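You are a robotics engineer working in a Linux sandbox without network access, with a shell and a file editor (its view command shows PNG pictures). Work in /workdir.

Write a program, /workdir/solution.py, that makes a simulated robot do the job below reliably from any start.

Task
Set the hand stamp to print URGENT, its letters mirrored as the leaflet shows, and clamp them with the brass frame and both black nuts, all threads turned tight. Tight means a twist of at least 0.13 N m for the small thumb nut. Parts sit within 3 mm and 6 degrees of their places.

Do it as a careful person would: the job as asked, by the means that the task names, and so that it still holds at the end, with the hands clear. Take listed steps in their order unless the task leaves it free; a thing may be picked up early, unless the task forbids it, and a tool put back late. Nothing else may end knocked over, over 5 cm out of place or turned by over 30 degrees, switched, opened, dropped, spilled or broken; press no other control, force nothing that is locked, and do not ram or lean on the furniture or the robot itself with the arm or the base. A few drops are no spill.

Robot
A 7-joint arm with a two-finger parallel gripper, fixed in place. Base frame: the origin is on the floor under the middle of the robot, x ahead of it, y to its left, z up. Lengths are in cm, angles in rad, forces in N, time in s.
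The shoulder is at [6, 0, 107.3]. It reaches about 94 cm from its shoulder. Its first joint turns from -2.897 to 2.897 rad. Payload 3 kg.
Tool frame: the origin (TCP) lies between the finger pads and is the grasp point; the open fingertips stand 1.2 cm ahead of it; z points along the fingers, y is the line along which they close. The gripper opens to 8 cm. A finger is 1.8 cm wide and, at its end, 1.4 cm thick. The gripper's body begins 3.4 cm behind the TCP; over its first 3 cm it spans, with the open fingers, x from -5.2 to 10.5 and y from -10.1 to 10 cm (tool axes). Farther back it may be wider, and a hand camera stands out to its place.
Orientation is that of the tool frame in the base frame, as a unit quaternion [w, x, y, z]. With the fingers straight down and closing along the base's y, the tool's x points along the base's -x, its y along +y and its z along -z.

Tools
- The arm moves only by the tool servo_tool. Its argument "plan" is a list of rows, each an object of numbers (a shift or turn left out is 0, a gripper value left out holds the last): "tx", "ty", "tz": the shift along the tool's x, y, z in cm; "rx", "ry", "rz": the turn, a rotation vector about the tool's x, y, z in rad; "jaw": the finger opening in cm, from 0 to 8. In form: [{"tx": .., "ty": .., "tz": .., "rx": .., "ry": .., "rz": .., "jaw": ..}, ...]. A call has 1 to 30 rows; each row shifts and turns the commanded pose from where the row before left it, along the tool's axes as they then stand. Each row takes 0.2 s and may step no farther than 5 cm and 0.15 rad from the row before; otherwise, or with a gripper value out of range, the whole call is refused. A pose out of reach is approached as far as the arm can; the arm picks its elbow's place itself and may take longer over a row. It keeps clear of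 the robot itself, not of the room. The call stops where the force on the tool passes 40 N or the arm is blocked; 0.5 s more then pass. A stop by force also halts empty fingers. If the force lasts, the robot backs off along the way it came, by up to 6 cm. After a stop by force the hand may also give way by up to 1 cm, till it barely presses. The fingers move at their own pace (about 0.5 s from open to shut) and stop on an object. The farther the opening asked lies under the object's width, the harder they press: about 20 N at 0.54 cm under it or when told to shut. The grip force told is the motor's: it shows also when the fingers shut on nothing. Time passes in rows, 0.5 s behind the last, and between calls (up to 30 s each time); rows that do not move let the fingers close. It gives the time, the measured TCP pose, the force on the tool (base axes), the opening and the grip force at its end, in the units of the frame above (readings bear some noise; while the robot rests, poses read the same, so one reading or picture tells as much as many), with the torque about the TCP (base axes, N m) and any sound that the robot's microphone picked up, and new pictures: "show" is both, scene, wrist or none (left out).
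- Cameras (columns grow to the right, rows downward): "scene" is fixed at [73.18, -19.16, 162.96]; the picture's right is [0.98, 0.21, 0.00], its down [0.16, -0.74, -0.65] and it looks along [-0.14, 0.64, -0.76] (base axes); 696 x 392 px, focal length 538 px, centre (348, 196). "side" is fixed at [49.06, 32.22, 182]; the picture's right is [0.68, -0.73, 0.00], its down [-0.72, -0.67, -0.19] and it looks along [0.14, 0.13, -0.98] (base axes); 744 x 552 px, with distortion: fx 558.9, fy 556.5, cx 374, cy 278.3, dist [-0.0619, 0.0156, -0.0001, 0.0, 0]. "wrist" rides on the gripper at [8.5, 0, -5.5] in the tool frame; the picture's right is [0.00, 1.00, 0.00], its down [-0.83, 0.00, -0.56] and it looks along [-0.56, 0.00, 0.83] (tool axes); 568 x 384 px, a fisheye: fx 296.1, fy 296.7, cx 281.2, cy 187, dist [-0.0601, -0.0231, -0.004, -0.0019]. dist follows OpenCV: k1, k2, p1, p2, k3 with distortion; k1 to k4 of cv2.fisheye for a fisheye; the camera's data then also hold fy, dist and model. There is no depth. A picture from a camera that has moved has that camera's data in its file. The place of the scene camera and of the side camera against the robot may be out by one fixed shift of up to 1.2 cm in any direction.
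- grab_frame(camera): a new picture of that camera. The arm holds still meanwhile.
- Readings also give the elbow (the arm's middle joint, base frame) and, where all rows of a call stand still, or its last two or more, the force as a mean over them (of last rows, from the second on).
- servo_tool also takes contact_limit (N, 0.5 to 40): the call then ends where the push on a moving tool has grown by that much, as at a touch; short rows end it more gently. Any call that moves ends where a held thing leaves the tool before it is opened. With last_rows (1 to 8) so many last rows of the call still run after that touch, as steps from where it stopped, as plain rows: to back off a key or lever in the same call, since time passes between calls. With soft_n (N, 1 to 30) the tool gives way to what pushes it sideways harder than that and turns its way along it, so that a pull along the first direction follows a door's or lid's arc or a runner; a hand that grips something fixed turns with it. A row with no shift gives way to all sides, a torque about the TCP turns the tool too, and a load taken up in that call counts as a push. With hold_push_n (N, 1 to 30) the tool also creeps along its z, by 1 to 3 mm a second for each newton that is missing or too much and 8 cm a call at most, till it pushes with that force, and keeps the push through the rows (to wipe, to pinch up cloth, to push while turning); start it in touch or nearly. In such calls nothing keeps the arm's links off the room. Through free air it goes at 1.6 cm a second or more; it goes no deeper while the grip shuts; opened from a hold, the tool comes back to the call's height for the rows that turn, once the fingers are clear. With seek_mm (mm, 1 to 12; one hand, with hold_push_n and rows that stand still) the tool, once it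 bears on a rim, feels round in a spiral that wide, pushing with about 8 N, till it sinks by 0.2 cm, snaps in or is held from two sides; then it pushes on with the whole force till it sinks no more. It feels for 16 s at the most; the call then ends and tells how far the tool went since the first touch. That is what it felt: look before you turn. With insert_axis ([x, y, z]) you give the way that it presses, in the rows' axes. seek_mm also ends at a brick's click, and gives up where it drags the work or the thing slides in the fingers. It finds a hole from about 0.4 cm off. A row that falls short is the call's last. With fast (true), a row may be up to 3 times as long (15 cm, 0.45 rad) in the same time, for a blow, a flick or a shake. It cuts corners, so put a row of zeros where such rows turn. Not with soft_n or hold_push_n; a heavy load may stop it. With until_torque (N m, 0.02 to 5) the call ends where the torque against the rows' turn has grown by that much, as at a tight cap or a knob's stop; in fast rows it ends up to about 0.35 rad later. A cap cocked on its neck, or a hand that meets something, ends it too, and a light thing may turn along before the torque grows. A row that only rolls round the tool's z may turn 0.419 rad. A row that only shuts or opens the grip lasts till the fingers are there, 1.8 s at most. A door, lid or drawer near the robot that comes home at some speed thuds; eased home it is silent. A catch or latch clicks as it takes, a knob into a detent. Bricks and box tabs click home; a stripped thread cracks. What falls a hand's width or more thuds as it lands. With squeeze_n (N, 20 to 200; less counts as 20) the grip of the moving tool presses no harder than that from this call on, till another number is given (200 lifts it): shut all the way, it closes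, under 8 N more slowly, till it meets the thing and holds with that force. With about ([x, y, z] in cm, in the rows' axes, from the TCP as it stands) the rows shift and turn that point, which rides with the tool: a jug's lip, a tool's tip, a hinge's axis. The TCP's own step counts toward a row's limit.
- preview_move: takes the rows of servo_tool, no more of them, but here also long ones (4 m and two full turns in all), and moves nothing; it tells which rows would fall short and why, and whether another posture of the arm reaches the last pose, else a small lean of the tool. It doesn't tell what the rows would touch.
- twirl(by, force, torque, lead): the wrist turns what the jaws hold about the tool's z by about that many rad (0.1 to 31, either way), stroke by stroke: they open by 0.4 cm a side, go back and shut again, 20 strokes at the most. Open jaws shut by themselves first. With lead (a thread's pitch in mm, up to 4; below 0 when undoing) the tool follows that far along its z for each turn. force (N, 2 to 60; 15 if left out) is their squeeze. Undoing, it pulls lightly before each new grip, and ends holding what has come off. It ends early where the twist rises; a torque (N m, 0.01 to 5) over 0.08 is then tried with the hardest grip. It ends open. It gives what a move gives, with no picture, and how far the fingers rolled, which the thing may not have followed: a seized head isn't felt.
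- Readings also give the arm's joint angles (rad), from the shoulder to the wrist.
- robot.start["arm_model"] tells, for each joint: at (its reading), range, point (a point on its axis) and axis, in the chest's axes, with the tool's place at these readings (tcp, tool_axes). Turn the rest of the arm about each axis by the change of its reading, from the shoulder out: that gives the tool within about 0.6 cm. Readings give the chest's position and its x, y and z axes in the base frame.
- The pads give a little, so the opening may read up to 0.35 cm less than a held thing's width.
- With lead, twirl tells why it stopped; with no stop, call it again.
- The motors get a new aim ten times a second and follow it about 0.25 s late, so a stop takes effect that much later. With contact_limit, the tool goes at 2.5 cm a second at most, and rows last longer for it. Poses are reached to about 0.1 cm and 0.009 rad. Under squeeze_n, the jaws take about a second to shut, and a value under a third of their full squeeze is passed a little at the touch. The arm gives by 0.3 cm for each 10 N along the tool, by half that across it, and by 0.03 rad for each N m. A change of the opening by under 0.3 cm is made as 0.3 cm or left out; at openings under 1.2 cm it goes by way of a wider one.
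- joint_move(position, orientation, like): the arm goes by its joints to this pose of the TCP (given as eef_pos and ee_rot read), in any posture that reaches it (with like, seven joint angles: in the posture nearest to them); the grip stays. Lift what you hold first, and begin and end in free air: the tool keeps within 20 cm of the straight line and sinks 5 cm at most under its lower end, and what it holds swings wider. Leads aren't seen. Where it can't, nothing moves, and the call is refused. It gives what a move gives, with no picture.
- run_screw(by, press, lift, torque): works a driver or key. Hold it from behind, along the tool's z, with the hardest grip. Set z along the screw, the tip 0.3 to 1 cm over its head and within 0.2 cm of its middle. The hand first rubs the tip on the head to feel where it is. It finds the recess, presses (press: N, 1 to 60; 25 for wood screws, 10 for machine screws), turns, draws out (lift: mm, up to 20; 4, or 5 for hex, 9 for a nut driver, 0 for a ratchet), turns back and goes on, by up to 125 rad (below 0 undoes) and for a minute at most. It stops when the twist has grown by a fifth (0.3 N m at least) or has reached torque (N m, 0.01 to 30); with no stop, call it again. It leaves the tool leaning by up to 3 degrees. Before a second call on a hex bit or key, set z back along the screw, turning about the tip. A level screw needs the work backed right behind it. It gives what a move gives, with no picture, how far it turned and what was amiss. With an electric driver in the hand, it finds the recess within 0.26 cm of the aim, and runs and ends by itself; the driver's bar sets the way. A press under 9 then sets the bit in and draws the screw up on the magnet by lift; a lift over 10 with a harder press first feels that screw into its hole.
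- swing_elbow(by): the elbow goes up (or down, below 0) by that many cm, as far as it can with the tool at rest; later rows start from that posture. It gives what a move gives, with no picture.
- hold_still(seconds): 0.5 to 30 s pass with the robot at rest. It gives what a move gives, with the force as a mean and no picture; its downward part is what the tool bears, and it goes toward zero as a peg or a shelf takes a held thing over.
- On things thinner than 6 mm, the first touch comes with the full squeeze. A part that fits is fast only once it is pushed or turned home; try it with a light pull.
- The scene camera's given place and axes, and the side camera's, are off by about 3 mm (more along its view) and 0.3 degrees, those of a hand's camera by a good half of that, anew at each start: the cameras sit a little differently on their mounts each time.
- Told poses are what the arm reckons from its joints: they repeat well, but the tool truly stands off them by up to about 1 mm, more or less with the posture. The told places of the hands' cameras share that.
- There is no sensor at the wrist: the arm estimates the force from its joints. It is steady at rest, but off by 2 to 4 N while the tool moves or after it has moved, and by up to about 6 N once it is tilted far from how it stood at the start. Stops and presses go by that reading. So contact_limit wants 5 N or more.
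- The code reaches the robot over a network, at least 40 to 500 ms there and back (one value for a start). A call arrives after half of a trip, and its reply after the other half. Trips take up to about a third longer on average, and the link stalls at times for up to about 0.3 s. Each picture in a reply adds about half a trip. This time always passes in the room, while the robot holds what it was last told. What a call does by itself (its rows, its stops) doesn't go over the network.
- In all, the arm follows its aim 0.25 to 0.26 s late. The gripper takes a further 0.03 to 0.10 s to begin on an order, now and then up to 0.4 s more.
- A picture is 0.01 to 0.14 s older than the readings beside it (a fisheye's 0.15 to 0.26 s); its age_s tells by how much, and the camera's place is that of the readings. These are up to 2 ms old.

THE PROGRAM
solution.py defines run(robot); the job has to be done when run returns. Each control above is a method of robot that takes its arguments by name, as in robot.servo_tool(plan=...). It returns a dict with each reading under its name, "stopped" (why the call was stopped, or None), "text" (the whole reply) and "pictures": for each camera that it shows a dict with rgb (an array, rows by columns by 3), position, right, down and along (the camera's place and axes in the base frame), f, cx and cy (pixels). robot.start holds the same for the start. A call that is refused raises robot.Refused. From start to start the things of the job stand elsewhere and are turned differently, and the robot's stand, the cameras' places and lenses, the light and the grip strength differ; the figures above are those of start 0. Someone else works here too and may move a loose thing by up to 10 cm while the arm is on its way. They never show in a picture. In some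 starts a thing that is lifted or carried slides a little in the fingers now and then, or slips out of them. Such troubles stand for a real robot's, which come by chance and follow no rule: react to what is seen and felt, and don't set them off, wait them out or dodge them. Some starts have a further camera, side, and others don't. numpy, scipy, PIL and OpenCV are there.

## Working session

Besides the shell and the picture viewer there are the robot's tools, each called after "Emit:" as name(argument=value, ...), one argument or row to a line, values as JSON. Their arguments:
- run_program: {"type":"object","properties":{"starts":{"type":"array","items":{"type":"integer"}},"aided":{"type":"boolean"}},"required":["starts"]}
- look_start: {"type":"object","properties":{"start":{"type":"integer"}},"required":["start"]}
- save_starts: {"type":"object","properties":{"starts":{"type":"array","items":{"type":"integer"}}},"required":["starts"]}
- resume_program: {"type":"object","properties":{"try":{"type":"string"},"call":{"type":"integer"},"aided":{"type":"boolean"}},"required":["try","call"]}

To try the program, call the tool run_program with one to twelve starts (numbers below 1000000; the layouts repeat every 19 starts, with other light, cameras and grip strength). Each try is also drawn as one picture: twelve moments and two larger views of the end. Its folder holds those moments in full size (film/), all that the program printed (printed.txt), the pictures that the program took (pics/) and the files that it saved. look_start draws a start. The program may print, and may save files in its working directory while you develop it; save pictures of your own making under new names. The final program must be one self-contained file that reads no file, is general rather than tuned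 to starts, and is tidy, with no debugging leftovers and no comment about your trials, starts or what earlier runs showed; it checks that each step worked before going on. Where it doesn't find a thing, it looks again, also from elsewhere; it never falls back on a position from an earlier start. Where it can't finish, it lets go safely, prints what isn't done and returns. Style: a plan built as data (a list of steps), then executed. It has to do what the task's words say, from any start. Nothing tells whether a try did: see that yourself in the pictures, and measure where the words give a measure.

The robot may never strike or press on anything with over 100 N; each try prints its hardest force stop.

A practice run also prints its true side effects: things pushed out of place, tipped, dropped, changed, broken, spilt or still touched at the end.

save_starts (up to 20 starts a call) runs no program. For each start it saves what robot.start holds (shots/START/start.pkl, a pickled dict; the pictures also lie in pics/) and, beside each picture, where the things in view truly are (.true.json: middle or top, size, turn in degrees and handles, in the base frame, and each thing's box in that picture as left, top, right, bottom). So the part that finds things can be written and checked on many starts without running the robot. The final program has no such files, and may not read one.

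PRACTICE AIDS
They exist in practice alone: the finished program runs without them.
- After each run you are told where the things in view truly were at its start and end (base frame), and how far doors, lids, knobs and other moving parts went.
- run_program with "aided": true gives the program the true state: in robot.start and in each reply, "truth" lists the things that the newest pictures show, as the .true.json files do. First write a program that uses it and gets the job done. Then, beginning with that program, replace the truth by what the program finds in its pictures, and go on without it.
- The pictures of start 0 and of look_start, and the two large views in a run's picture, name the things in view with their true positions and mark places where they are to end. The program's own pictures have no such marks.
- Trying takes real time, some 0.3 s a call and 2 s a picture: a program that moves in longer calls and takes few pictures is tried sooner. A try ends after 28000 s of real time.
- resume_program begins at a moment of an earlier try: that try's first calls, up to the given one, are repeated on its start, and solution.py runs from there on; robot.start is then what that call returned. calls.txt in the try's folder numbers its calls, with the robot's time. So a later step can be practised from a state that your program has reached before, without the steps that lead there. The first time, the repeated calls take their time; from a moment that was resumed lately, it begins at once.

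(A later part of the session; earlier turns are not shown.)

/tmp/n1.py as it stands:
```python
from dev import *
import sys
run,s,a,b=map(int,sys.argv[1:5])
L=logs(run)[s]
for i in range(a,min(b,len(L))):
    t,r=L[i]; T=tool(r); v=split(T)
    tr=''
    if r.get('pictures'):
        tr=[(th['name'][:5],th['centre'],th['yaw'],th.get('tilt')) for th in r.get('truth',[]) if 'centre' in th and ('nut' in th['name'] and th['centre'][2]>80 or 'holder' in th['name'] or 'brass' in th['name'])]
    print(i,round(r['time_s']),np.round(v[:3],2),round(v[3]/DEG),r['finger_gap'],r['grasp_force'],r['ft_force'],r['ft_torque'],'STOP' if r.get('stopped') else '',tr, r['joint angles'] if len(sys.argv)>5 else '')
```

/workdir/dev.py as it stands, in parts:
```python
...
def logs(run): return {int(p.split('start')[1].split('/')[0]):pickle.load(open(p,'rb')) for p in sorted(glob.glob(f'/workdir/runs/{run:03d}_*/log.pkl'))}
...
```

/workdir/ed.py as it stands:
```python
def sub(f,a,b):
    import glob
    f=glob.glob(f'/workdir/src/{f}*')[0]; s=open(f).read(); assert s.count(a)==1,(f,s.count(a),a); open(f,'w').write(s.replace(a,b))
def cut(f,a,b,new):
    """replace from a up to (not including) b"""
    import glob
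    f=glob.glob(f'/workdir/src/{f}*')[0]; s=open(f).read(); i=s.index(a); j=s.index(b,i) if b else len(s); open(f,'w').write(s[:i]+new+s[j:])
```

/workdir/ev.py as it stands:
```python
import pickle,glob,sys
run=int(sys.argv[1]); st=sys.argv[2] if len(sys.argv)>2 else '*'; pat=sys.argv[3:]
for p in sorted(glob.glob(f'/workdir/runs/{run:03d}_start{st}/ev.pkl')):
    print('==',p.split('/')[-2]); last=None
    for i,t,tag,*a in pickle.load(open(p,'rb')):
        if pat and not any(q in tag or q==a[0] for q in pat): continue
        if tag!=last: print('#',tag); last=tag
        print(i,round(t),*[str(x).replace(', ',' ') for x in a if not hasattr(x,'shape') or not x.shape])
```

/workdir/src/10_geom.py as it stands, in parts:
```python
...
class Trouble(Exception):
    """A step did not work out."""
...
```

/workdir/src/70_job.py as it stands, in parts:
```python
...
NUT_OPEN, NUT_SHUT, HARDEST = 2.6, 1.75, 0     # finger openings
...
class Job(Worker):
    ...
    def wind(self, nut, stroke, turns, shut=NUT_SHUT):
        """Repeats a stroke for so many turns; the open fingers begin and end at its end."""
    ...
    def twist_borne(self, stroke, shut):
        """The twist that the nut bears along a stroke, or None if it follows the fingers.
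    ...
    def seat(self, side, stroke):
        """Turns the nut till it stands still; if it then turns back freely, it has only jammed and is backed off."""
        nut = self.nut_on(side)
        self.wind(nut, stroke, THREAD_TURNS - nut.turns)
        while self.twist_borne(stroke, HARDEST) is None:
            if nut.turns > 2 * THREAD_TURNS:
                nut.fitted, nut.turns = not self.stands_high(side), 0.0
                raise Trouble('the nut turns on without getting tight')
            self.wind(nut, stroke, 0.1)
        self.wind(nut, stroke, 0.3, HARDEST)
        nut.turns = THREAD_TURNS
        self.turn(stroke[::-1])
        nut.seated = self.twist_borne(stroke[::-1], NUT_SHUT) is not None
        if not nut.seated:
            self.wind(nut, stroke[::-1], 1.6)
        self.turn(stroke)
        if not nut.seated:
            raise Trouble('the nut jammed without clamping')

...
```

```bash
cd /workdir && python3 ev.py 61 133 | grep "twist\|UNDO\|TROUBLE\|CENTR" | cut -c1-150; python3 - <<'EOF'
from dev import *
L=logs(61)[133]
for i,(t,r) in enumerate(L):
    if i>160 and r.get('pictures'):
        print(i,t,[(th['centre'],th['yaw']) for th in r.get('truth',[]) if 'nut' in th['name'] and 'centre' in th and th['centre'][2]>80])
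EOF
```

```text
172 348 CENTRED 0.049 5 2.14
236 601 CENTRED -0.019 5 2.05
274 734 twist 0.12 [2.08 2.08 2.08 2.08 2.05 2.05 2.01 2.01] 25.2
290 768 UNDO None [2.05 2.08 2.08 2.08 2.08 2.08 2.08 2.05 2.57] 0.1
313 862 TROUBLE the nut jammed without clamping
320 873 CENTRED 0.018 5 2.05
353 984 twist 0.19 [2.08 2.08 2.08 2.08 2.05 2.01 2.01 2.01] 24.9
368 1018 UNDO None [2.05 2.05 2.05 2.05 2.05 2.05 2.05] 19.9
391 1115 TROUBLE the nut jammed without clamping
398 1126 CENTRED -0.079 5 2.08
431 1238 twist 0.21 [2.08 2.08 2.08 2.08 2.05 2.01 2.01 2.01] 24.2
445 1268 UNDO None [2.05 2.05 2.05 2.05 2.05 2.05 2.05] 19.5
468 1365 TROUBLE the nut jammed without clamping
475 1375 CENTRED 0.028 5 2.08
507 1482 twist -0.12 [2.08 2.11 2.08 2.08 2.05 2.05 2.01 2.01] 24.7
517 1510 UNDO -0.18 [2.05 2.05 2.08] 19.6
530 1533 twist 0.03 [2.08 2.08 2.08 2.08 2.08 2.05 2.01 2.01] 25.2
537 1550 twist 0.14 [2.08 2.08 2.11] 24.7
549 1572 twist 0.21 [2.08 2.08 2.08 2.08 2.08 2.05 2.01 2.01] 25.3
561 1594 twist -0.16 [2.05 2.08 2.08 2.08 2.08 2.05 2.05 2.01] 25.6
573 1616 twist -0.19 [2.05 2.08 2.08 2.08 2.08 2.08 2.05 2.01] 24.6
585 1637 twist 0.01 [2.05 2.08 2.08 2.08 2.08 2.08 2.05 2.01] 24.7
597 1658 twist 0.07 [2.05 2.08 2.08 2.08 2.08 2.08 2.05 2.05] 24.4
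604 1676 twist 0.1 [2.05 2.05 2.08] 25.1
649 1748 CENTRED -0.018 5 2.11
707 1982 CENTRED 0.003 5 2.08
738 2099 twist 0.14 [2.08 2.08 2.08 2.11] 25.0
753 2131 UNDO -0.2 [2.11 2.11 2.08 2.05 2.05 2.05 2.05 2.05] 18.0
761 2150 twist 0.27 [2.05 2.01 2.05] 24.6
770 2170 twist 0.24 [2.05 2.05 2.05 2.05 2.08] 25.4
779 2189 twist 0.12 [2.05 2.05 2.05 2.05 2.08] 25.3
787 2201 CENTRED 0.08 5 2.08
794 2219 twist 0.09 [2.05 2.05 2.08] 25.4
807 2242 twist None [2.05 2.08 2.08 2.08 2.08 2.08 2.08 2.05 2.57] 0.0
814 2260 twist 0.2 [2.05 2.05 2.08] 25.2
821 2277 twist 0.21 [2.05 2.05 2.08] 25.6
166 set on the left nut [([70.7, 55.9, 83.6], 111.0)]
168 run the left nut down [([70.7, 55.9, 83.6], 111.0)]
232 tighten the left nut [([70.7, 55.8, 83.2], 20.0)]
316 tighten the left nut [([70.7, 55.9, 83.2], -12.0)]
394 tighten the left nut [([70.7, 55.8, 83.2], -23.0)]
471 tighten the left nut [([70.6, 55.9, 83.2], -21.0)]
606 tighten the left nut [([70.8, 55.9, 83.1], 86.0)]
608 set on the right nut [([70.8, 55.9, 83.1], 86.0)]
611 set on the right nut [([70.8, 55.9, 83.1], 86.0)]
614 set on the right nut [([70.8, 55.9, 83.1], 86.0), ([82.0, 44.7, 85.5], 72.0)]
621 set on the right nut [([70.8, 55.9, 83.1], 86.0), ([81.8, 44.5, 84.2], 71.0)]
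628 set on the right nut [([70.8, 55.9, 83.1], 86.0), ([82.0, 44.7, 84.2], 71.0)]
635 set on the right nut [([70.8, 55.9, 83.1], 86.0), ([81.8, 44.6, 84.2], 71.0)]
643 set on the right nut [([70.7, 55.9, 83.1], 87.0), ([82.0, 44.6, 83.6], 70.0)]
645 run the right nut down [([70.7, 55.9, 83.1], 87.0), ([82.0, 44.6, 83.6], 70.0)]
703 tighten the right nut [([70.7, 55.9, 83.1], 87.0), ([82.0, 44.5, 83.2], -44.0)]
781 tighten the right nut [([70.8, 55.9, 83.1], 87.0), ([82.0, 44.5, 83.1], 41.0)]
783 make sure that both nuts are tight [([70.8, 55.9, 83.1], 87.0), ([82.0, 44.5, 83.1], 41.0)]
823 make sure that both nuts are tight [([70.7, 55.9, 83.1], 82.0), ([82.0, 44.5, 83.1], 41.0)]
825 inspect the stamp [([70.7, 55.9, 83.1], 82.0), ([82.0, 44.5, 83.1], 41.0)]
```

```bash
cd /workdir && python3 -c "import sys; sys.argv=['x',61,133,255,316]; exec(open('/tmp/n1.py').read())" | cut -c1-130
```

```text
255 681 [ 70.520  55.790  84.440] 165 2.6 0.0 [0.2, 0.2, 2.0] [0.26, 0.17, 0.17]   
256 686 [ 70.600  55.780  84.450] 165 2.64 0.1 [-0.5, 0.8, 2.3] [0.3, 0.13, 0.1]   
257 690 [ 70.550  55.810  84.460] 165 2.57 0.0 [1.4, 1.2, 1.5] [0.13, 0.34, -0.03]   
258 694 [ 70.520  55.780  84.410] 165 2.6 0.1 [-0.6, -0.3, 0.9] [0.39, 0.1, 0.01]   
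259 699 [ 70.540  55.810  84.450] 165 2.57 0.0 [0.3, 0.5, 1.2] [0.28, 0.19, -0.1]   
260 703 [ 70.640  55.780  84.370] 164 2.64 0.1 [0.8, -0.3, 1.5] [0.3, 0.15, 0.04]   
261 708 [ 70.590  55.780  84.420] 165 2.64 0.1 [0.9, 2.1, 2.2] [0.22, 0.28, -0.12]   
262 712 [ 70.570  55.790  84.390] 165 2.64 0.1 [-0.6, 0.2, 2.2] [0.32, 0.04, 0.14]   
263 716 [ 70.550  55.760  84.470] 165 2.64 0.1 [0.4, 1.3, 1.1] [0.08, 0.18, -0.1]   
264 721 [ 70.510  55.840  84.460] 165 2.57 0.1 [0.2, -0.7, 1.5] [0.37, 0.21, -0.03]   
265 724 [ 70.510  55.780  84.480] 188 2.08 24.7 [-0.4, 1.0, 2.7] [0.23, 0.22, 0.04]   
266 725 [ 70.480  55.790  84.480] 185 2.08 24.9 [-0.7, 3.6, 2.7] [0.08, 0.2, 0.36]   
267 726 [ 70.460  55.790  84.480] 182 2.08 25.0 [-0.7, 3.5, 2.4] [0.28, 0.22, 0.03]   
268 727 [ 70.490  55.790  84.490] 179 2.08 25.0 [-0.9, 4.5, 1.1] [0.22, 0.06, 0.02]   
269 728 [ 70.560  55.820  84.480] 175 2.05 24.4 [-2.6, 3.8, 0.5] [0.18, 0.12, 0.07]   
270 729 [ 70.520  55.860  84.500] 172 2.05 24.9 [-1.0, 2.1, 1.2] [0.15, 0.23, -0.12]   
271 730 [ 70.500  55.880  84.500] 168 2.01 24.8 [-0.4, 2.5, 3.0] [0.22, 0.12, 0.0]   
272 731 [ 70.500  55.900  84.500] 165 2.01 25.2 [0.5, 3.5, 1.8] [0.29, 0.05, 0.15]   
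273 733 [ 70.560  55.830  84.440] 165 2.6 0.0 [1.4, 0.0, 1.6] [0.3, 0.16, 0.03]   
274 734 [ 70.560  55.830  84.440] 165 2.6 0.1 [1.4, 0.0, 1.6] [0.26, 0.18, 0.06]   
275 738 [ 70.610  55.840  84.390] 165 2.64 0.1 [0.5, 1.3, 0.5] [0.16, 0.16, -0.14]   
276 742 [ 70.560  55.820  84.440] 165 2.64 0.1 [0.4, -0.2, 2.0] [0.4, 0.2, 0.15]   
277 746 [ 70.520  55.810  84.470] 165 2.64 0.1 [2.2, 0.0, 2.6] [0.26, 0.3, -0.01]   
278 750 [ 70.560  55.750  84.450] 165 2.64 0.0 [-0.4, 0.1, 1.4] [0.31, 0.15, 0.12]   
279 752 [ 70.520  55.750  84.450] 192 2.64 0.0 [-0.9, 0.8, 3.8] [0.22, 0.17, 0.09]   
280 756 [ 70.510  55.840  84.470] 168 2.05 19.4 [1.2, 0.7, 1.9] [0.49, 0.38, -0.13]   
281 757 [ 70.530  55.820  84.460] 171 2.08 20.0 [0.4, 1.6, 2.5] [0.36, 0.25, -0.04]   
282 758 [ 70.520  55.810  84.460] 175 2.08 20.5 [-0.2, 1.0, 1.4] [0.12, 0.18, -0.02]   
283 759 [ 70.520  55.790  84.460] 178 2.08 20.5 [0.6, 0.0, 2.5] [0.32, 0.09, 0.01]   
284 760 [ 70.540  55.760  84.450] 181 2.08 20.6 [-0.5, 0.4, 2.3] [0.48, -0.01, -0.02]   
285 761 [ 70.540  55.750  84.450] 185 2.08 20.2 [0.2, 0.6, 2.8] [0.35, -0.07, -0.03]   
286 762 [ 70.540  55.740  84.450] 188 2.08 19.8 [0.4, 0.8, 2.5] [0.24, 0.17, 0.17]   
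287 763 [ 70.540  55.730  84.450] 192 2.05 20.1 [1.0, 1.3, 2.7] [0.1, 0.37, 0.04]   
288 765 [ 70.540  55.730  84.450] 192 2.57 0.1 [0.6, 0.5, 2.6] [0.13, 0.37, 0.1]   
289 766 [ 70.540  55.730  84.450] 192 2.08 19.2 [1.0, 1.4, 2.5] [0.1, 0.37, 0.05]   
290 768 [ 70.540  55.730  84.450] 192 2.57 0.0 [0.8, 0.8, 2.6] [0.12, 0.4, 0.08]   
291 772 [ 70.530  55.710  84.480] 192 2.6 0.1 [1.4, -0.4, 2.4] [0.24, 0.24, 0.14]   
292 776 [ 70.520  55.710  84.380] 192 2.6 0.1 [0.6, 1.1, 0.8] [0.2, 0.15, 0.11]   
293 781 [ 70.620  55.670  84.470] 192 2.64 0.2 [1.1, 2.3, 1.2] [0.15, 0.2, -0.08]   
294 785 [ 70.580  55.720  84.470] 192 2.57 0.1 [0.0, 1.4, 2.5] [0.08, 0.14, -0.16]   
295 789 [ 70.550  55.690  84.430] 192 2.6 0.1 [0.6, 0.1, 2.8] [0.24, 0.39, 0.08]   
296 793 [ 70.510  55.740  84.420] 192 2.6 0.0 [0.5, 1.1, 1.7] [0.35, 0.21, 0.05]   
297 798 [ 70.560  55.670  84.430] 192 2.64 0.0 [0.2, 1.4, 3.7] [0.16, 0.3, -0.1]   
298 802 [ 70.590  55.710  84.450] 192 2.57 0.0 [-2.2, -0.3, 2.2] [0.23, 0.15, 0.12]   
299 806 [ 70.510  55.720  84.430] 192 2.6 0.0 [-0.6, 1.0, 1.8] [0.02, 0.28, 0.03]   
300 810 [ 70.520  55.730  84.420] 192 2.6 0.1 [-1.2, 3.0, 0.8] [0.03, -0.02, -0.14]   
301 815 [ 70.600  55.650  84.420] 192 2.54 0.1 [-0.3, 1.5, 2.7] [0.09, 0.37, -0.11]   
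302 819 [ 70.570  55.680  84.460] 192 2.57 0.1 [-1.1, 1.3, 0.2] [0.08, -0.01, 0.03]   
303 823 [ 70.530  55.720  84.400] 192 2.6 0.1 [-1.1, 1.0, -0.1] [0.18, -0.11, 0.04]   
304 827 [ 70.570  55.700  84.430] 192 2.6 0.1 [0.7, 0.9, 0.4] [0.27, 0.05, 0.06]   
305 831 [ 70.520  55.730  84.400] 192 2.64 0.1 [0.2, 1.0, 0.2] [0.16, 0.04, 0.16]   
306 836 [ 70.570  55.720  84.430] 192 2.57 0.1 [-0.2, 1.6, 1.6] [0.17, 0.15, 0.07]   
307 839 [ 70.560  55.710  84.510] 192 2.64 0.0 [-0.5, -0.5, 2.8] [0.31, 0.11, 0.02]   
308 843 [ 70.560  55.660  84.420] 192 2.6 0.0 [-1.1, -0.1, 1.6] [0.2, 0.17, 0.01]   
309 848 [ 70.590  55.690  84.430] 192 2.64 0.1 [-0.2, 0.8, 3.0] [0.23, 0.39, 0.06]   
310 852 [ 70.540  55.730  84.410] 192 2.57 0.1 [-0.2, 0.0, 2.3] [0.17, 0.12, 0.05]   
311 856 [ 70.580  55.690  84.450] 192 2.6 0.1 [-0.2, 1.4, 2.2] [0.23, 0.18, 0.03]   
312 860 [ 70.580  55.680  84.430] 192 2.6 0.1 [-1.1, 0.1, 2.9] [0.34, 0.17, 0.08]   
313 862 [ 70.550  55.770  84.440] 165 2.6 0.0 [0.3, 0.5, 1.5] [0.36, 0.29, 0.07]   
314 864 [ 70.580  55.790  87.600] 165 2.6 0.1 [-0.8, 0.2, 0.8] [0.22, 0.14, 0.0]   
315 866 [ 70.540  55.800  86.390] 165 2.91 0.1 [-0.4, 0.2, 2.3] [0.38, 0.11, 0.11]   
```

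```bash
cd /workdir && python3 ev.py 61 131 | grep "twist\|UNDO\|TROUBLE\|CENTR" | cut -c1-150; python3 - <<'EOF'
from dev import *
L=logs(61)[131]
for i,(t,r) in enumerate(L):
    if i>340 and r.get('pictures'):
        print(i,t,[(th['centre'],th['yaw']) for th in r.get('truth',[]) if 'nut' in th['name'] and 'centre' in th and th['centre'][2]>80])
EOF
python3 -c "import sys; sys.argv=['x',61,131,436,466]; exec(open('/tmp/n1.py').read())" | cut -c1-130; grep -n "class Part" -A32 src/*.py | cut -d- -f3- | cut -c1-130
```

```text
185 402 CENTRED -0.023 5 2.04
246 648 CENTRED 0.071 5 2.08
284 784 twist 0.34 [2.04 2.04 2.0 2.0 2.0 2.0 2.0 2.0] 38.1
297 816 UNDO -0.1 [2.04 2.08 2.08 2.08 2.08 2.12] 20.5
310 842 twist 0.19 [2.08 2.08 2.08 2.08 2.04 2.04 2.0 2.0] 38.5
322 866 twist 0.25 [2.08 2.08 2.08 2.08 2.08 2.04 2.0 2.0] 38.3
334 889 twist 0.19 [2.08 2.08 2.08 2.08 2.08 2.04 2.04 2.0] 37.9
358 937 CENTRED -0.049 5 2.04
414 1160 CENTRED -0.02 5 2.08
449 1284 twist 0.15 [2.08 2.08 2.04 2.04 2.0 2.0 2.0 2.0] 37.9
465 1319 UNDO None [2.08 2.08 2.08 2.08 2.08 2.08 2.08 2.04 2.56] 0.0
485 1405 TROUBLE the nut jammed without clamping
492 1417 CENTRED -0.018 5 2.08
522 1516 twist 0.28 [2.04 2.08 2.08 2.08 2.08 2.04 2.0 2.0] 38.2
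533 1546 UNDO -0.31 [2.08 2.08 2.08 2.12] 19.6
541 1566 twist 0.39 [2.0 2.04 2.08] 38.3
549 1585 twist 0.19 [2.0 2.04 2.04 2.08] 38.1
557 1604 twist 0.3 [2.0 2.04 2.04 2.08] 37.7
341 set on the right nut [([70.8, 55.9, 83.1], 55.0)]
344 set on the right nut [([70.8, 55.9, 83.1], 55.0), ([82.0, 44.5, 85.5], -127.0)]
352 set on the right nut [([70.7, 55.9, 83.1], 55.0), ([82.0, 44.5, 83.6], -127.0)]
354 run the right nut down [([70.7, 55.9, 83.1], 55.0), ([82.0, 44.5, 83.6], -127.0)]
410 tighten the right nut [([70.8, 55.9, 83.1], 55.0), ([82.0, 44.5, 83.2], 158.0)]
488 tighten the right nut [([70.7, 55.8, 83.1], 55.0), ([82.0, 44.5, 83.1], -156.0)]
559 tighten the right nut [([70.7, 55.9, 83.1], 55.0), ([82.0, 44.5, 83.1], -166.0)]
561 inspect the stamp [([70.7, 55.9, 83.1], 55.0), ([82.0, 44.5, 83.1], -166.0)]
436 1257 [ 81.610  44.580  84.370] 165 2.64 0.2 [0.1, -1.7, 2.5] [0.0, 0.12, 0.03]   
437 1261 [ 81.680  44.610  84.400] 164 2.6 0.0 [-0.8, -1.8, 2.2] [-0.03, 0.22, 0.04]   
438 1265 [ 81.660  44.590  84.450] 164 2.6 0.0 [-0.5, -1.5, 1.0] [-0.03, 0.08, -0.03]   
439 1270 [ 81.680  44.600  84.410] 165 2.6 0.1 [0.0, -2.5, 1.7] [0.12, 0.2, 0.14]   
440 1273 [ 81.650  44.430  84.310] 192 2.08 37.8 [-0.8, -0.6, 1.2] [-0.06, 0.18, 0.24]   
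441 1274 [ 81.620  44.450  84.310] 188 2.08 37.4 [0.3, 0.2, 1.4] [-0.09, 0.16, 0.25]   
442 1276 [ 81.590  44.470  84.320] 185 2.04 37.6 [-2.9, -0.7, 2.0] [-0.02, 0.18, 0.2]   
443 1277 [ 81.550  44.500  84.330] 180 2.04 38.2 [-2.4, 0.0, 1.5] [-0.03, 0.14, 0.19]   
444 1278 [ 81.510  44.560  84.330] 177 2.0 38.0 [-3.9, -0.3, 1.5] [0.08, 0.17, 0.18]   
445 1279 [ 81.560  44.590  84.330] 173 2.0 37.8 [-3.5, -1.5, 1.0] [-0.01, 0.16, 0.3]   
446 1280 [ 81.610  44.600  84.330] 169 2.0 37.9 [-3.0, -0.3, 0.4] [-0.03, 0.0, 0.29]   
447 1281 [ 81.620  44.610  84.330] 166 2.0 37.9 [-2.0, 0.7, 1.3] [-0.09, 0.29, 0.18]   
448 1283 [ 81.640  44.510  84.310] 165 2.64 0.1 [0.3, -2.2, 1.4] [-0.06, 0.15, 0.03]   
449 1284 [ 81.640  44.510  84.320] 165 2.64 0.0 [0.2, -2.3, 1.3] [-0.06, 0.14, 0.04]   
450 1289 [ 81.660  44.500  84.360] 165 2.64 0.0 [0.9, -2.3, 0.7] [-0.03, 0.12, 0.0]   
451 1293 [ 81.640  44.560  84.400] 165 2.6 0.0 [0.7, -2.6, 1.7] [0.0, 0.13, 0.13]   
452 1298 [ 81.620  44.610  84.400] 165 2.64 0.0 [-0.5, -2.2, 1.9] [0.0, 0.15, 0.06]   
453 1302 [ 81.600  44.580  84.430] 164 2.64 0.0 [-0.2, -2.1, 1.8] [0.03, 0.1, -0.01]   
454 1304 [ 81.650  44.460  84.370] 195 2.64 0.1 [1.3, -1.2, 1.1] [-0.06, 0.12, -0.08]   
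455 1307 [ 81.600  44.570  84.390] 168 2.08 19.4 [0.5, -0.6, 0.9] [-0.05, 0.13, 0.08]   
456 1308 [ 81.640  44.560  84.390] 172 2.08 18.7 [0.9, -1.5, 1.2] [0.1, 0.07, -0.1]   
457 1309 [ 81.620  44.540  84.390] 176 2.08 20.0 [1.2, -0.6, 1.5] [-0.02, 0.15, -0.03]   
458 1310 [ 81.640  44.510  84.390] 180 2.08 20.1 [2.0, -1.2, 1.3] [0.13, 0.18, 0.09]   
459 1311 [ 81.640  44.480  84.390] 184 2.08 19.9 [0.3, -0.6, 1.1] [0.05, 0.1, 0.11]   
460 1312 [ 81.650  44.460  84.390] 188 2.08 19.8 [1.1, -1.7, 1.5] [0.01, 0.18, 0.08]   
461 1314 [ 81.650  44.440  84.390] 192 2.08 19.0 [0.1, -0.6, 1.3] [-0.04, 0.17, 0.04]   
462 1315 [ 81.620  44.410  84.390] 196 2.04 17.8 [-0.5, -0.6, 2.5] [-0.16, 0.21, 0.04]   
463 1316 [ 81.690  44.460  84.390] 196 2.56 0.0 [-0.2, -1.9, 1.7] [-0.08, 0.18, 0.07]   
464 1318 [ 81.680  44.450  84.390] 196 2.08 19.0 [0.1, -2.3, 1.5] [-0.01, 0.18, 0.11]   
465 1319 [ 81.680  44.460  84.380] 196 2.56 0.0 [1.1, -1.7, 0.8] [-0.07, 0.16, 0.13]   
src/35_parts.py:94:class Part:
    kind: Kind
    pose: np.ndarray
    fitted: bool = False
    seen_from: float = 0.0
    turns: float = 0.0      # that a nut has been given on its stud
    seated: bool = False    # it has resisted being turned back
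    twists: tuple = ()      # that it has borne without turning
    upside_down: bool = False   # a nut looks the same either way up, but has its thread at one end only

    @property
    def twist(self):
        return np.mean(self.twists[-3:]) if self.twists else 0.0

    @property
    def tipping_grips(self):
        """The grips for turning the part toward upright; none if it is upright."""
        return self.kind.grips if self.kind.upright else NUT_TIPPING if self.upside_down else []


def rough_grips(top, bite, widths):
    """Grips from all sides on a small part; the skew ones turn it into line as they close."""
    grips = []
    yaws, leans, skews, rolls = (0, 90, 180, 270), (0, 20, 40, -15), (0, -15, 15, -30, 30, 44), (0, -9, 9)
    for yaw, lean, skew, roll in itertools.product(yaws, leans, skews, rolls):
        turn = turn_of(at(yaw=(yaw + skew) * DEG) @ pose(turn=(roll * DEG, 0, 0)) @ at(yaw=-yaw * DEG))
        cost = max(lean / 40, -lean / 10) + abs(skew) / 15 + abs(roll) / 5
        grips.append(Grip(pinch((0, 0, top), bite, yaw, lean), widths[yaw % 180 == 0], cost, skew=turn))
    return grips


def tipping_grips(point, bite, width):
    """Grips from which the hand can tip a part by TIPPING so that its +x side comes up."""
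```

```bash
cd /workdir && cat > /tmp/x.py <<'EOF'
from ed import *
sub('35','''    seated: bool = False    # it has resisted being turned back
''','''    seated: bool = False    # it has resisted being turned back
    backed_off: int = 0     # how often it has not
''')
sub('70','''        nut.seated = self.twist_borne(stroke[::-1], NUT_SHUT) is not None
        if not nut.seated:
            self.wind(nut, stroke[::-1], 1.6)
''','''        # Even the softest grip may undo a nut that clamps, so this test is not repeated for ever.
        nut.seated = nut.backed_off == 2 or self.twist_borne(stroke[::-1], NUT_SHUT) is not None
        if not nut.seated:
            nut.backed_off += 1
            self.wind(nut, stroke[::-1], 1.6)
''')
sub('70',"raise Trouble('the nut jammed without clamping')","raise Trouble('the nut turns back too freely')")
EOF
python3 -c "exec(open('/tmp/x.py').read())"; grep -n "Part(" src/*.py | cut -c1-160; cat src/10_geom.py src/35_parts.py
```

```text
src/50_bench.py:90:                self.parts.append(Part(kind, T, seen_from=distance))
src/50_bench.py:92:                    self.parts.append(Part(FRAME_REST, level(T, TABLE)))
src/50_bench.py:108:                    self.parts.append(Part(kind, T))
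src/50_bench.py:140:            self.parts.append(Part(lying, T, seen_from=np.inf))
src/dbg.py:56:    b.parts = [Part({k.name: k for k in K}[n], *r) for n, *r in s['parts']]
"""Sets the hand stamp to URGENT and clamps the letters with the brass frame and both thumb nuts.

Everything is found with the hand's camera, by fitting models of the parts to the edges in its pictures.
The steps are listed in PLAN, at the end of the file. Lengths are in cm, and poses are 4 x 4 matrices.
"""
import copy
import functools
import itertools
from dataclasses import dataclass

import cv2
import numpy as np
from scipy import ndimage
from scipy.spatial.transform import Rotation

DEG = np.pi / 180


class Trouble(Exception):
    """A step did not work out."""


# ---------------------------------------------------------------- poses

def pose(shift=(0, 0, 0), turn=(0, 0, 0)):
    """A 4 x 4 pose from a shift and a rotation vector."""
    T = np.eye(4)
    T[:3, :3] = cv2.Rodrigues(np.array(turn, float))[0]
    T[:3, 3] = shift
    return T


def at(x=0.0, y=0.0, z=0.0, yaw=0.0):
    return pose((x, y, z), (0, 0, yaw))


def raised(T, by):
    return at(z=by) @ T


def inv(T):
    return np.linalg.inv(T)


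def put(T, points):
    return np.asarray(points, float) @ T[:3, :3].T + T[:3, 3]


def turn_of(T):
    return Rotation.from_matrix(T[:3, :3]).as_rotvec()


def yaw_of(T):
    return np.arctan2(T[1, 0], T[0, 0])


def tilt_of(T):
    return np.arccos(np.clip(T[2, 2], -1, 1))


def apart(A, B):
    return np.linalg.norm(A[:3, 3] - B[:3, 3])


def level(T, z):
    """The pose set upright at height z."""
    return at(T[0, 3], T[1, 3], z, yaw_of(T))


def wrap(angle):
    return (angle + np.pi) % (2 * np.pi) - np.pi


class Box:
    """A box, given by its spans along the axes of a pose."""

    def __init__(self, xs, ys, zs, T=np.eye(4)):
        spans = np.array([xs, ys, zs], float)
        self.half = np.abs(spans[:, 1] - spans[:, 0]) / 2
        self.T = T @ pose(spans.mean(1))

    def moved(self, T):
        return Box(*np.outer(self.half, (-1, 1)), T @ self.T)

    def grown(self, by):
        return Box(*np.outer(self.half + by, (-1, 1)), self.T)

    def local(self, points):
        return (points - self.T[:3, 3]) @ self.T[:3, :3]

    def distance(self, points):
        out = np.abs(self.local(points)) - self.half
        return np.linalg.norm(np.maximum(out, 0), axis=-1) + np.minimum(out.max(-1), 0)

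    def skin(self, step):
        """Points all over the box."""
        axes = [np.linspace(-h, h, int(np.ceil(2 * h / step)) + 1) for h in self.half]
        grid = np.stack(np.meshgrid(*axes), -1).reshape(-1, 3)
        return put(self.T, grid[(np.abs(grid) > self.half - 1e-6).any(1)])

    def hides(self, eye, points):
        """Which points the box hides from the eye."""
        a = self.local(eye)
        d = self.local(points) - a + 1e-9
        t0, t1 = (-self.half - a) / d, (self.half - a) / d
        enter, leave = np.minimum(t0, t1).max(-1), np.maximum(t0, t1).min(-1)
        return (enter < leave) & (leave > 0) & (enter < 0.995)


# ---------------------------------------------------------------- the hand

TIP = 1.2
DOWN = pose(turn=(0, np.pi, 0))
MOUNT = pose((8.5, 0, -5.5), (0, -0.5976, 0)) @ at(yaw=np.pi / 2)
HAND = [Box((-2.6, 2.6), (-10.1, 10.1), (-11, -3.4)), Box((-5.3, -2.6), (-1.7, 1.7), (-9, -3.9))]
STALK = [Box((2.6, 10.6), (-1.8, 1.8), (-11, -3.9)), Box((-6, 6), (-9, 9), (-24, -11))]


def fingers(gap):
    """The two fingers as boxes in the tool frame."""
    boxes = []
    for side in (-1, 1):
        y = side * (gap / 2 + np.array([0, 1.4, 0.7, 2.1, 2.7]))
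        boxes += [Box((-0.9, 0.9), y[[0, 1]], (-0.75, TIP)),
                  Box((-1.0, 1.0), y[[2, 3]], (-1.6, -0.75)),
                  Box((-1.05, 1.05), y[[2, 4]], (-3.4, -1.6))]
    return boxes


# ---------------------------------------------------------------- the things of the job

# The blocks' widths and the corners of their raised, mirrored letters (x, y in 0.1 mm).
LETTERS = {
    'U': (1.8, [[-77, 75, -77, -17, -70, -39, -51, -60, -17, -73, 17, -73, 51, -60, 70, -39, 77, -17, 77, 75,
                 49, 75, 49, -19, 38, -34, 16, -45, -16, -45, -38, -34, -49, -19, -49, 75]]),
    'R': (1.7, [[72, 74, -11, 74, -40, 68, -64, 50, -72, 26, -61, 2, -33, -16, -19, -14, -71, -74, -37, -74,
                 13, -19, 44, -19, 44, -74, 72, -74], [44, 46, 44, 9, -18, 9, -47, 27, -19, 46]]),
    'G': (1.9, [[-82, 8, -81, -30, -64, -54, -30, -72, 12, -74, 51, -62, 76, -36, 82, 5, 74, 40, 46, 65, 6, 75,
                 -35, 70, -70, 49, -53, 29, -19, 46, 17, 46, 45, 33, 54, 12, 51, -27, 26, -44, -11, -47,
                 -38, -37, -48, -22, -3, -20, -3, 8]]),
    'E': (1.5, [[-61, 75, -61, 47, 32, 47, 32, 17, -46, 17, -46, -11, 32, -11, 32, -47, -61, -47, -61, -75,
                 61, -75, 61, 75]]),
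    'N': (2.0, [[-86, 74, -86, -74, -62, -74, 59, 36, 59, -74, 86, -74, 86, 74, 62, 74, -59, -36, -59, 74]]),
    'T': (1.6, [[-67, 75, -67, 47, -14, 47, -14, -75, 14, -75, 14, 47, 67, 47, 67, 75]]),
    'F': (1.4, [[-55, 75, -55, 47, 28, 47, 28, 15, -41, 15, -41, -13, 28, -13, 28, -75, 55, -75, 55, 75]]),
    'C': (1.8, [[-55, -58, -20, -73, 15, -73, 48, -58, 68, -32, 71, 4, 66, 36, 42, 62, 7, 75, -30, 72, -67, 48,
                 -49, 32, -14, 49, 21, 44, 41, 27, 44, -1, 40, -28, 18, -44, -11, -48, -34, -41]]),
}
WORD = 'URGENT'

# The holder's frame lies in the middle of its top face, x to the right and y away from the robot.
TABLE = 74.0
HOLDER_HEIGHT = 8.2
CHANNEL_END, CHANNEL_DEPTH = 5.3, 0.8
STUD_X, STUD_HEIGHT = 7.95, 1.2
FRAME_THICKNESS, NUT_HEIGHT = 0.4, 1.0
NUT_LEVELS = (FRAME_THICKNESS, STUD_HEIGHT - 0.35, 1.6)     # on the frame, a stud's tip or the letters
HOLDER_FACE = Outline([rectangle(9.3, 1.8)], 0, 'blue')
STAND = [Box((-9.3, 9.3), (-1.8, 1.8), (-0.6, 0)),
         Box((-10.4, 10.4), (-2.9, 2.9), (-HOLDER_HEIGHT, -0.6)),
         Box((-12.3, 12.3), (-1.5, 1.5), (-HOLDER_HEIGHT, -6.5))]
STAND += [Box((x - 0.2, x + 0.2), (-0.2, 0.2), (0, STUD_HEIGHT)) for x in (-STUD_X, STUD_X)]
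LEAFLET_WIDTH, LEAFLET_HEIGHT, LEAFLET_LEAN = 42.0, 29.7, 26 * DEG

PAD = grid(pose((0, 0, 0.3), (np.pi / 2, 0, 0)), 0.9, 0.9, 0.05).reshape(-1, 3)


def pinch(point, bite, yaw, lean=0.0):
    """The tool pose whose pads reach down by bite below a point and are centred there (angles in degrees)."""
    T = at(yaw=yaw * DEG) @ pose(turn=(0, lean * DEG, 0)) @ DOWN
    pad = put(T, PAD)
    low = pad[:, 2].min()
    middle = pad[pad[:, 2] < low + bite].mean(0)
    return pose(point - np.r_[middle[:2], low + bite]) @ T


PLAY = 1.2      # how much wider than a part the fingers open round it
TIPPING = 70 * DEG


@dataclass(eq=False)
class Grip:
    """A tool pose in a part's frame, with the part's width between the pads."""
    tool: np.ndarray
    width: float
    cost: float = 0.0
    across: bool = True     # the fingers close across the holder
    skew: tuple = (0, 0, 0)  # the turn that they give the part as they close

    def turned(self, P):
        """The pose that a part at P has once it is gripped."""
        return P @ pose(self.tool[:3, 3], self.skew) @ pose(-self.tool[:3, 3])

    @property
    def opening(self):
        return self.width + PLAY + min(1.0, 3 * np.linalg.norm(self.skew))


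@dataclass(eq=False)
class Kind:
    """The make of a part; its frame lies in the middle of its underside."""
    name: str
    shape: list
    outlines: list
    turns: tuple            # the turns that leave it looking the same
    grips: list             # with which it can be fitted
    rough_grips: list       # with which it can only be moved on the table
    least_share: float = 0.4    # of its edges that must agree with a picture
    spread: tuple = FLAT
    upright: 'Kind' = None  # what it is once it is stood up again, if it has fallen over

    def skin(self):
        return np.vstack([box.skin(0.4) for box in self.shape])

    def boxes(self, T):
        return [box.moved(T) for box in self.shape]


@dataclass(eq=False)
class Part:
    kind: Kind
    pose: np.ndarray
    fitted: bool = False
    seen_from: float = 0.0
    turns: float = 0.0      # that a nut has been given on its stud
    seated: bool = False    # it has resisted being turned back
    backed_off: int = 0     # how often it has not
    twists: tuple = ()      # that it has borne without turning
    upside_down: bool = False   # a nut looks the same either way up, but has its thread at one end only

    @property
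    def twist(self):
        return np.mean(self.twists[-3:]) if self.twists else 0.0

    @property
    def tipping_grips(self):
        """The grips for turning the part toward upright; none if it is upright."""
        return self.kind.grips if self.kind.upright else NUT_TIPPING if self.upside_down else []


def rough_grips(top, bite, widths):
    """Grips from all sides on a small part; the skew ones turn it into line as they close."""
    grips = []
    yaws, leans, skews, rolls = (0, 90, 180, 270), (0, 20, 40, -15), (0, -15, 15, -30, 30, 44), (0, -9, 9)
    for yaw, lean, skew, roll in itertools.product(yaws, leans, skews, rolls):
        turn = turn_of(at(yaw=(yaw + skew) * DEG) @ pose(turn=(roll * DEG, 0, 0)) @ at(yaw=-yaw * DEG))
        cost = max(lean / 40, -lean / 10) + abs(skew) / 15 + abs(roll) / 5
        grips.append(Grip(pinch((0, 0, top), bite, yaw, lean), widths[yaw % 180 == 0], cost, skew=turn))
    return grips


def tipping_grips(point, bite, width):
    """Grips from which the hand can tip a part by TIPPING so that its +x side comes up."""
    return [Grip(pinch(point, bite, yaw, lean), width) for yaw, lean in ((0, 45), (180, -25))]


def letter_block(letter):
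    width, loops = LETTERS[letter]
    xs = (-width / 2, width / 2)
    shape = [Box(xs, (-1.2, 1.2), (0, 0.8)), Box(xs, (-0.9, 0.9), (0.8, 2.2)),
             Box((0.15 - width / 2, width / 2 - 0.15), (-0.75, 0.75), (2.2, 2.4))]
    glyph = Outline([np.reshape(loop, (-1, 2)) / 100 for loop in loops], 2.4, 'red', wall=0.2, step=0.1, trim=0.06)
    grips = [Grip(pinch((min(0, width - 1.85) / 2, 0, 2.2), 0.9, yaw), 1.8) for yaw in (0, 180)]
    grips += [Grip(pinch((0, 0, 2.2), 0.66, yaw, lean), width, 1 + lean / 30, False)
              for yaw, lean in ((90, 0), (-90, 0), (-90, 20), (-90, 35))]
    turns = (0, np.pi) if letter == 'N' else (0,)
    return Kind(letter, shape, [glyph], turns, grips, rough_grips(2.2, 0.9, (width, 1.8)), 0.6)


def brass_frame():
    zs = (0, FRAME_THICKNESS)
    shape = [Box(side * np.array([5.3, 9.3]), (-1.8, 1.8), zs) for side in (-1, 1)]
    shape += [Box((-5.3, 5.3), side * np.array([0.93, 1.8]), zs) for side in (-1, 1)]
    loops = [rectangle(9.3, 1.8), rectangle(5.31, 0.93)[::-1]]
    loops += [circle(0.25, x, 8)[::-1] for x in (-STUD_X, STUD_X)]
    grips = [Grip(pinch((x, 0, FRAME_THICKNESS), 0.8, yaw), 3.6, abs(x) / 4)
             for x in (0, -2.5, 2.5) for yaw in (0, 180)]
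    grips += [Grip(pinch((x, 0, FRAME_THICKNESS), bite, yaw, lean), 4.0, cost, False)
              for lean, bite, cost in ((34, 0.65, 2), (26, 0.56, 3)) for x in (-7.3, 7.3) for yaw in (-90, 90)]
    outline = Outline(loops, FRAME_THICKNESS, 'brass')
    return Kind('frame', shape, [outline], (0, np.pi), grips, grips, 0.4, (1, 1, 0.3, 0.005, 0.01, 0.1))


def thumb_nut():
    shape = [Box((-1.07, 1.07), (-1.07, 1.07), (0, NUT_HEIGHT))]
    outlines = [Outline([circle(1.07, count=24)], NUT_HEIGHT, 'warm', -1, wall=NUT_HEIGHT),
                Outline([circle(0.27, count=12)], NUT_HEIGHT, 'blue', -1)]

    def grip(yaw, lean):
        return Grip(pinch((0, 0, NUT_HEIGHT), 0.72, yaw, lean), 2.14, max(lean / 30, -lean / 12))

    grips = [grip(*angles) for angles in ((0, 0), (90, 0), (180, 0), (255, 25), (255, 33), (255, 45))]
    rough = [grip(0, lean) for lean in (0, 12, 25, 29, 33, 38, 45, -15, -21, -26)]
    return Kind('nut', shape, outlines, tuple(np.arange(24) * 15 * DEG), grips, rough, 0.45, (1, 1, 0, 0, 0, 0))


FRAME, NUT = brass_frame(), thumb_nut()
NUT_TIPPING = tipping_grips((0.25, 0, NUT_HEIGHT), 0.7, 2.14)
REST_HEIGHT = 1.4
REST_SHAPE = [Box(side * np.array([5.8, 7.1]), (-2.6, 2.6), (0, REST_HEIGHT)) for side in (-1, 1)]
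FRAME_REST = Kind('rest', REST_SHAPE + [Box((-5.8, 5.8), (-0.6, 0.6), (0, 0.5))], [], (0,), [], [])
KINDS = {letter: letter_block(letter) for letter in LETTERS}


def fallen(kind, way, shape, tilt, yaw, grip_x, grip_width):
    """A part that has tipped over toward +x by tilt degrees; its grips are those for standing it up."""
    T = pose(turn=(0, tilt * DEG, 0)) @ at(yaw=yaw * DEG)
    points = put(T, np.vstack([box.skin(3) for box in shape]))
    low, high = points.min(0), points.max(0)
    length, width, height = high - low
    T = pose(-np.r_[(low + high)[:2] / 2, low[2]]) @ T
    bite = max(1.0, height - 0.7)
    grips = tipping_grips((grip_x, 0, height), bite, grip_width)
    turns = (0, np.pi) if way == 'face' else (0,)
    return Kind(f'{kind.name} on its {way}', [box.moved(T) for box in shape], [], turns, grips,
                rough_grips(height, bite, (length, width)), upright=kind)


@functools.cache
def fallen_kinds(kind):
    """The ways in which a part can lie after a fall."""
    if kind is FRAME:
        return []
    if kind is NUT:
        disc = [Box((-1.0, 1.0), (-0.45, 0.45), (0, NUT_HEIGHT), at(yaw=k * np.pi / 4)) for k in range(4)]
        return [fallen(kind, 'rim', disc, 90, 0, 0.3, 2.14)]
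    width = LETTERS[kind.name][0]
    return [fallen(kind, 'side', kind.shape, 90, 0, 0.7, 1.8),
            fallen(kind, 'back', kind.shape, 102, 90, 0.45, width),
            fallen(kind, 'face', kind.shape, 180, 90, 0.45, width)]


def home_of(letter):
    """A letter's pose in the holder's frame, with the row closed up to the right."""
    before = sum(LETTERS[other][0] for other in WORD[:WORD.index(letter)])
    return at(CHANNEL_END - before - LETTERS[letter][0] / 2, 0, -CHANNEL_DEPTH)
```

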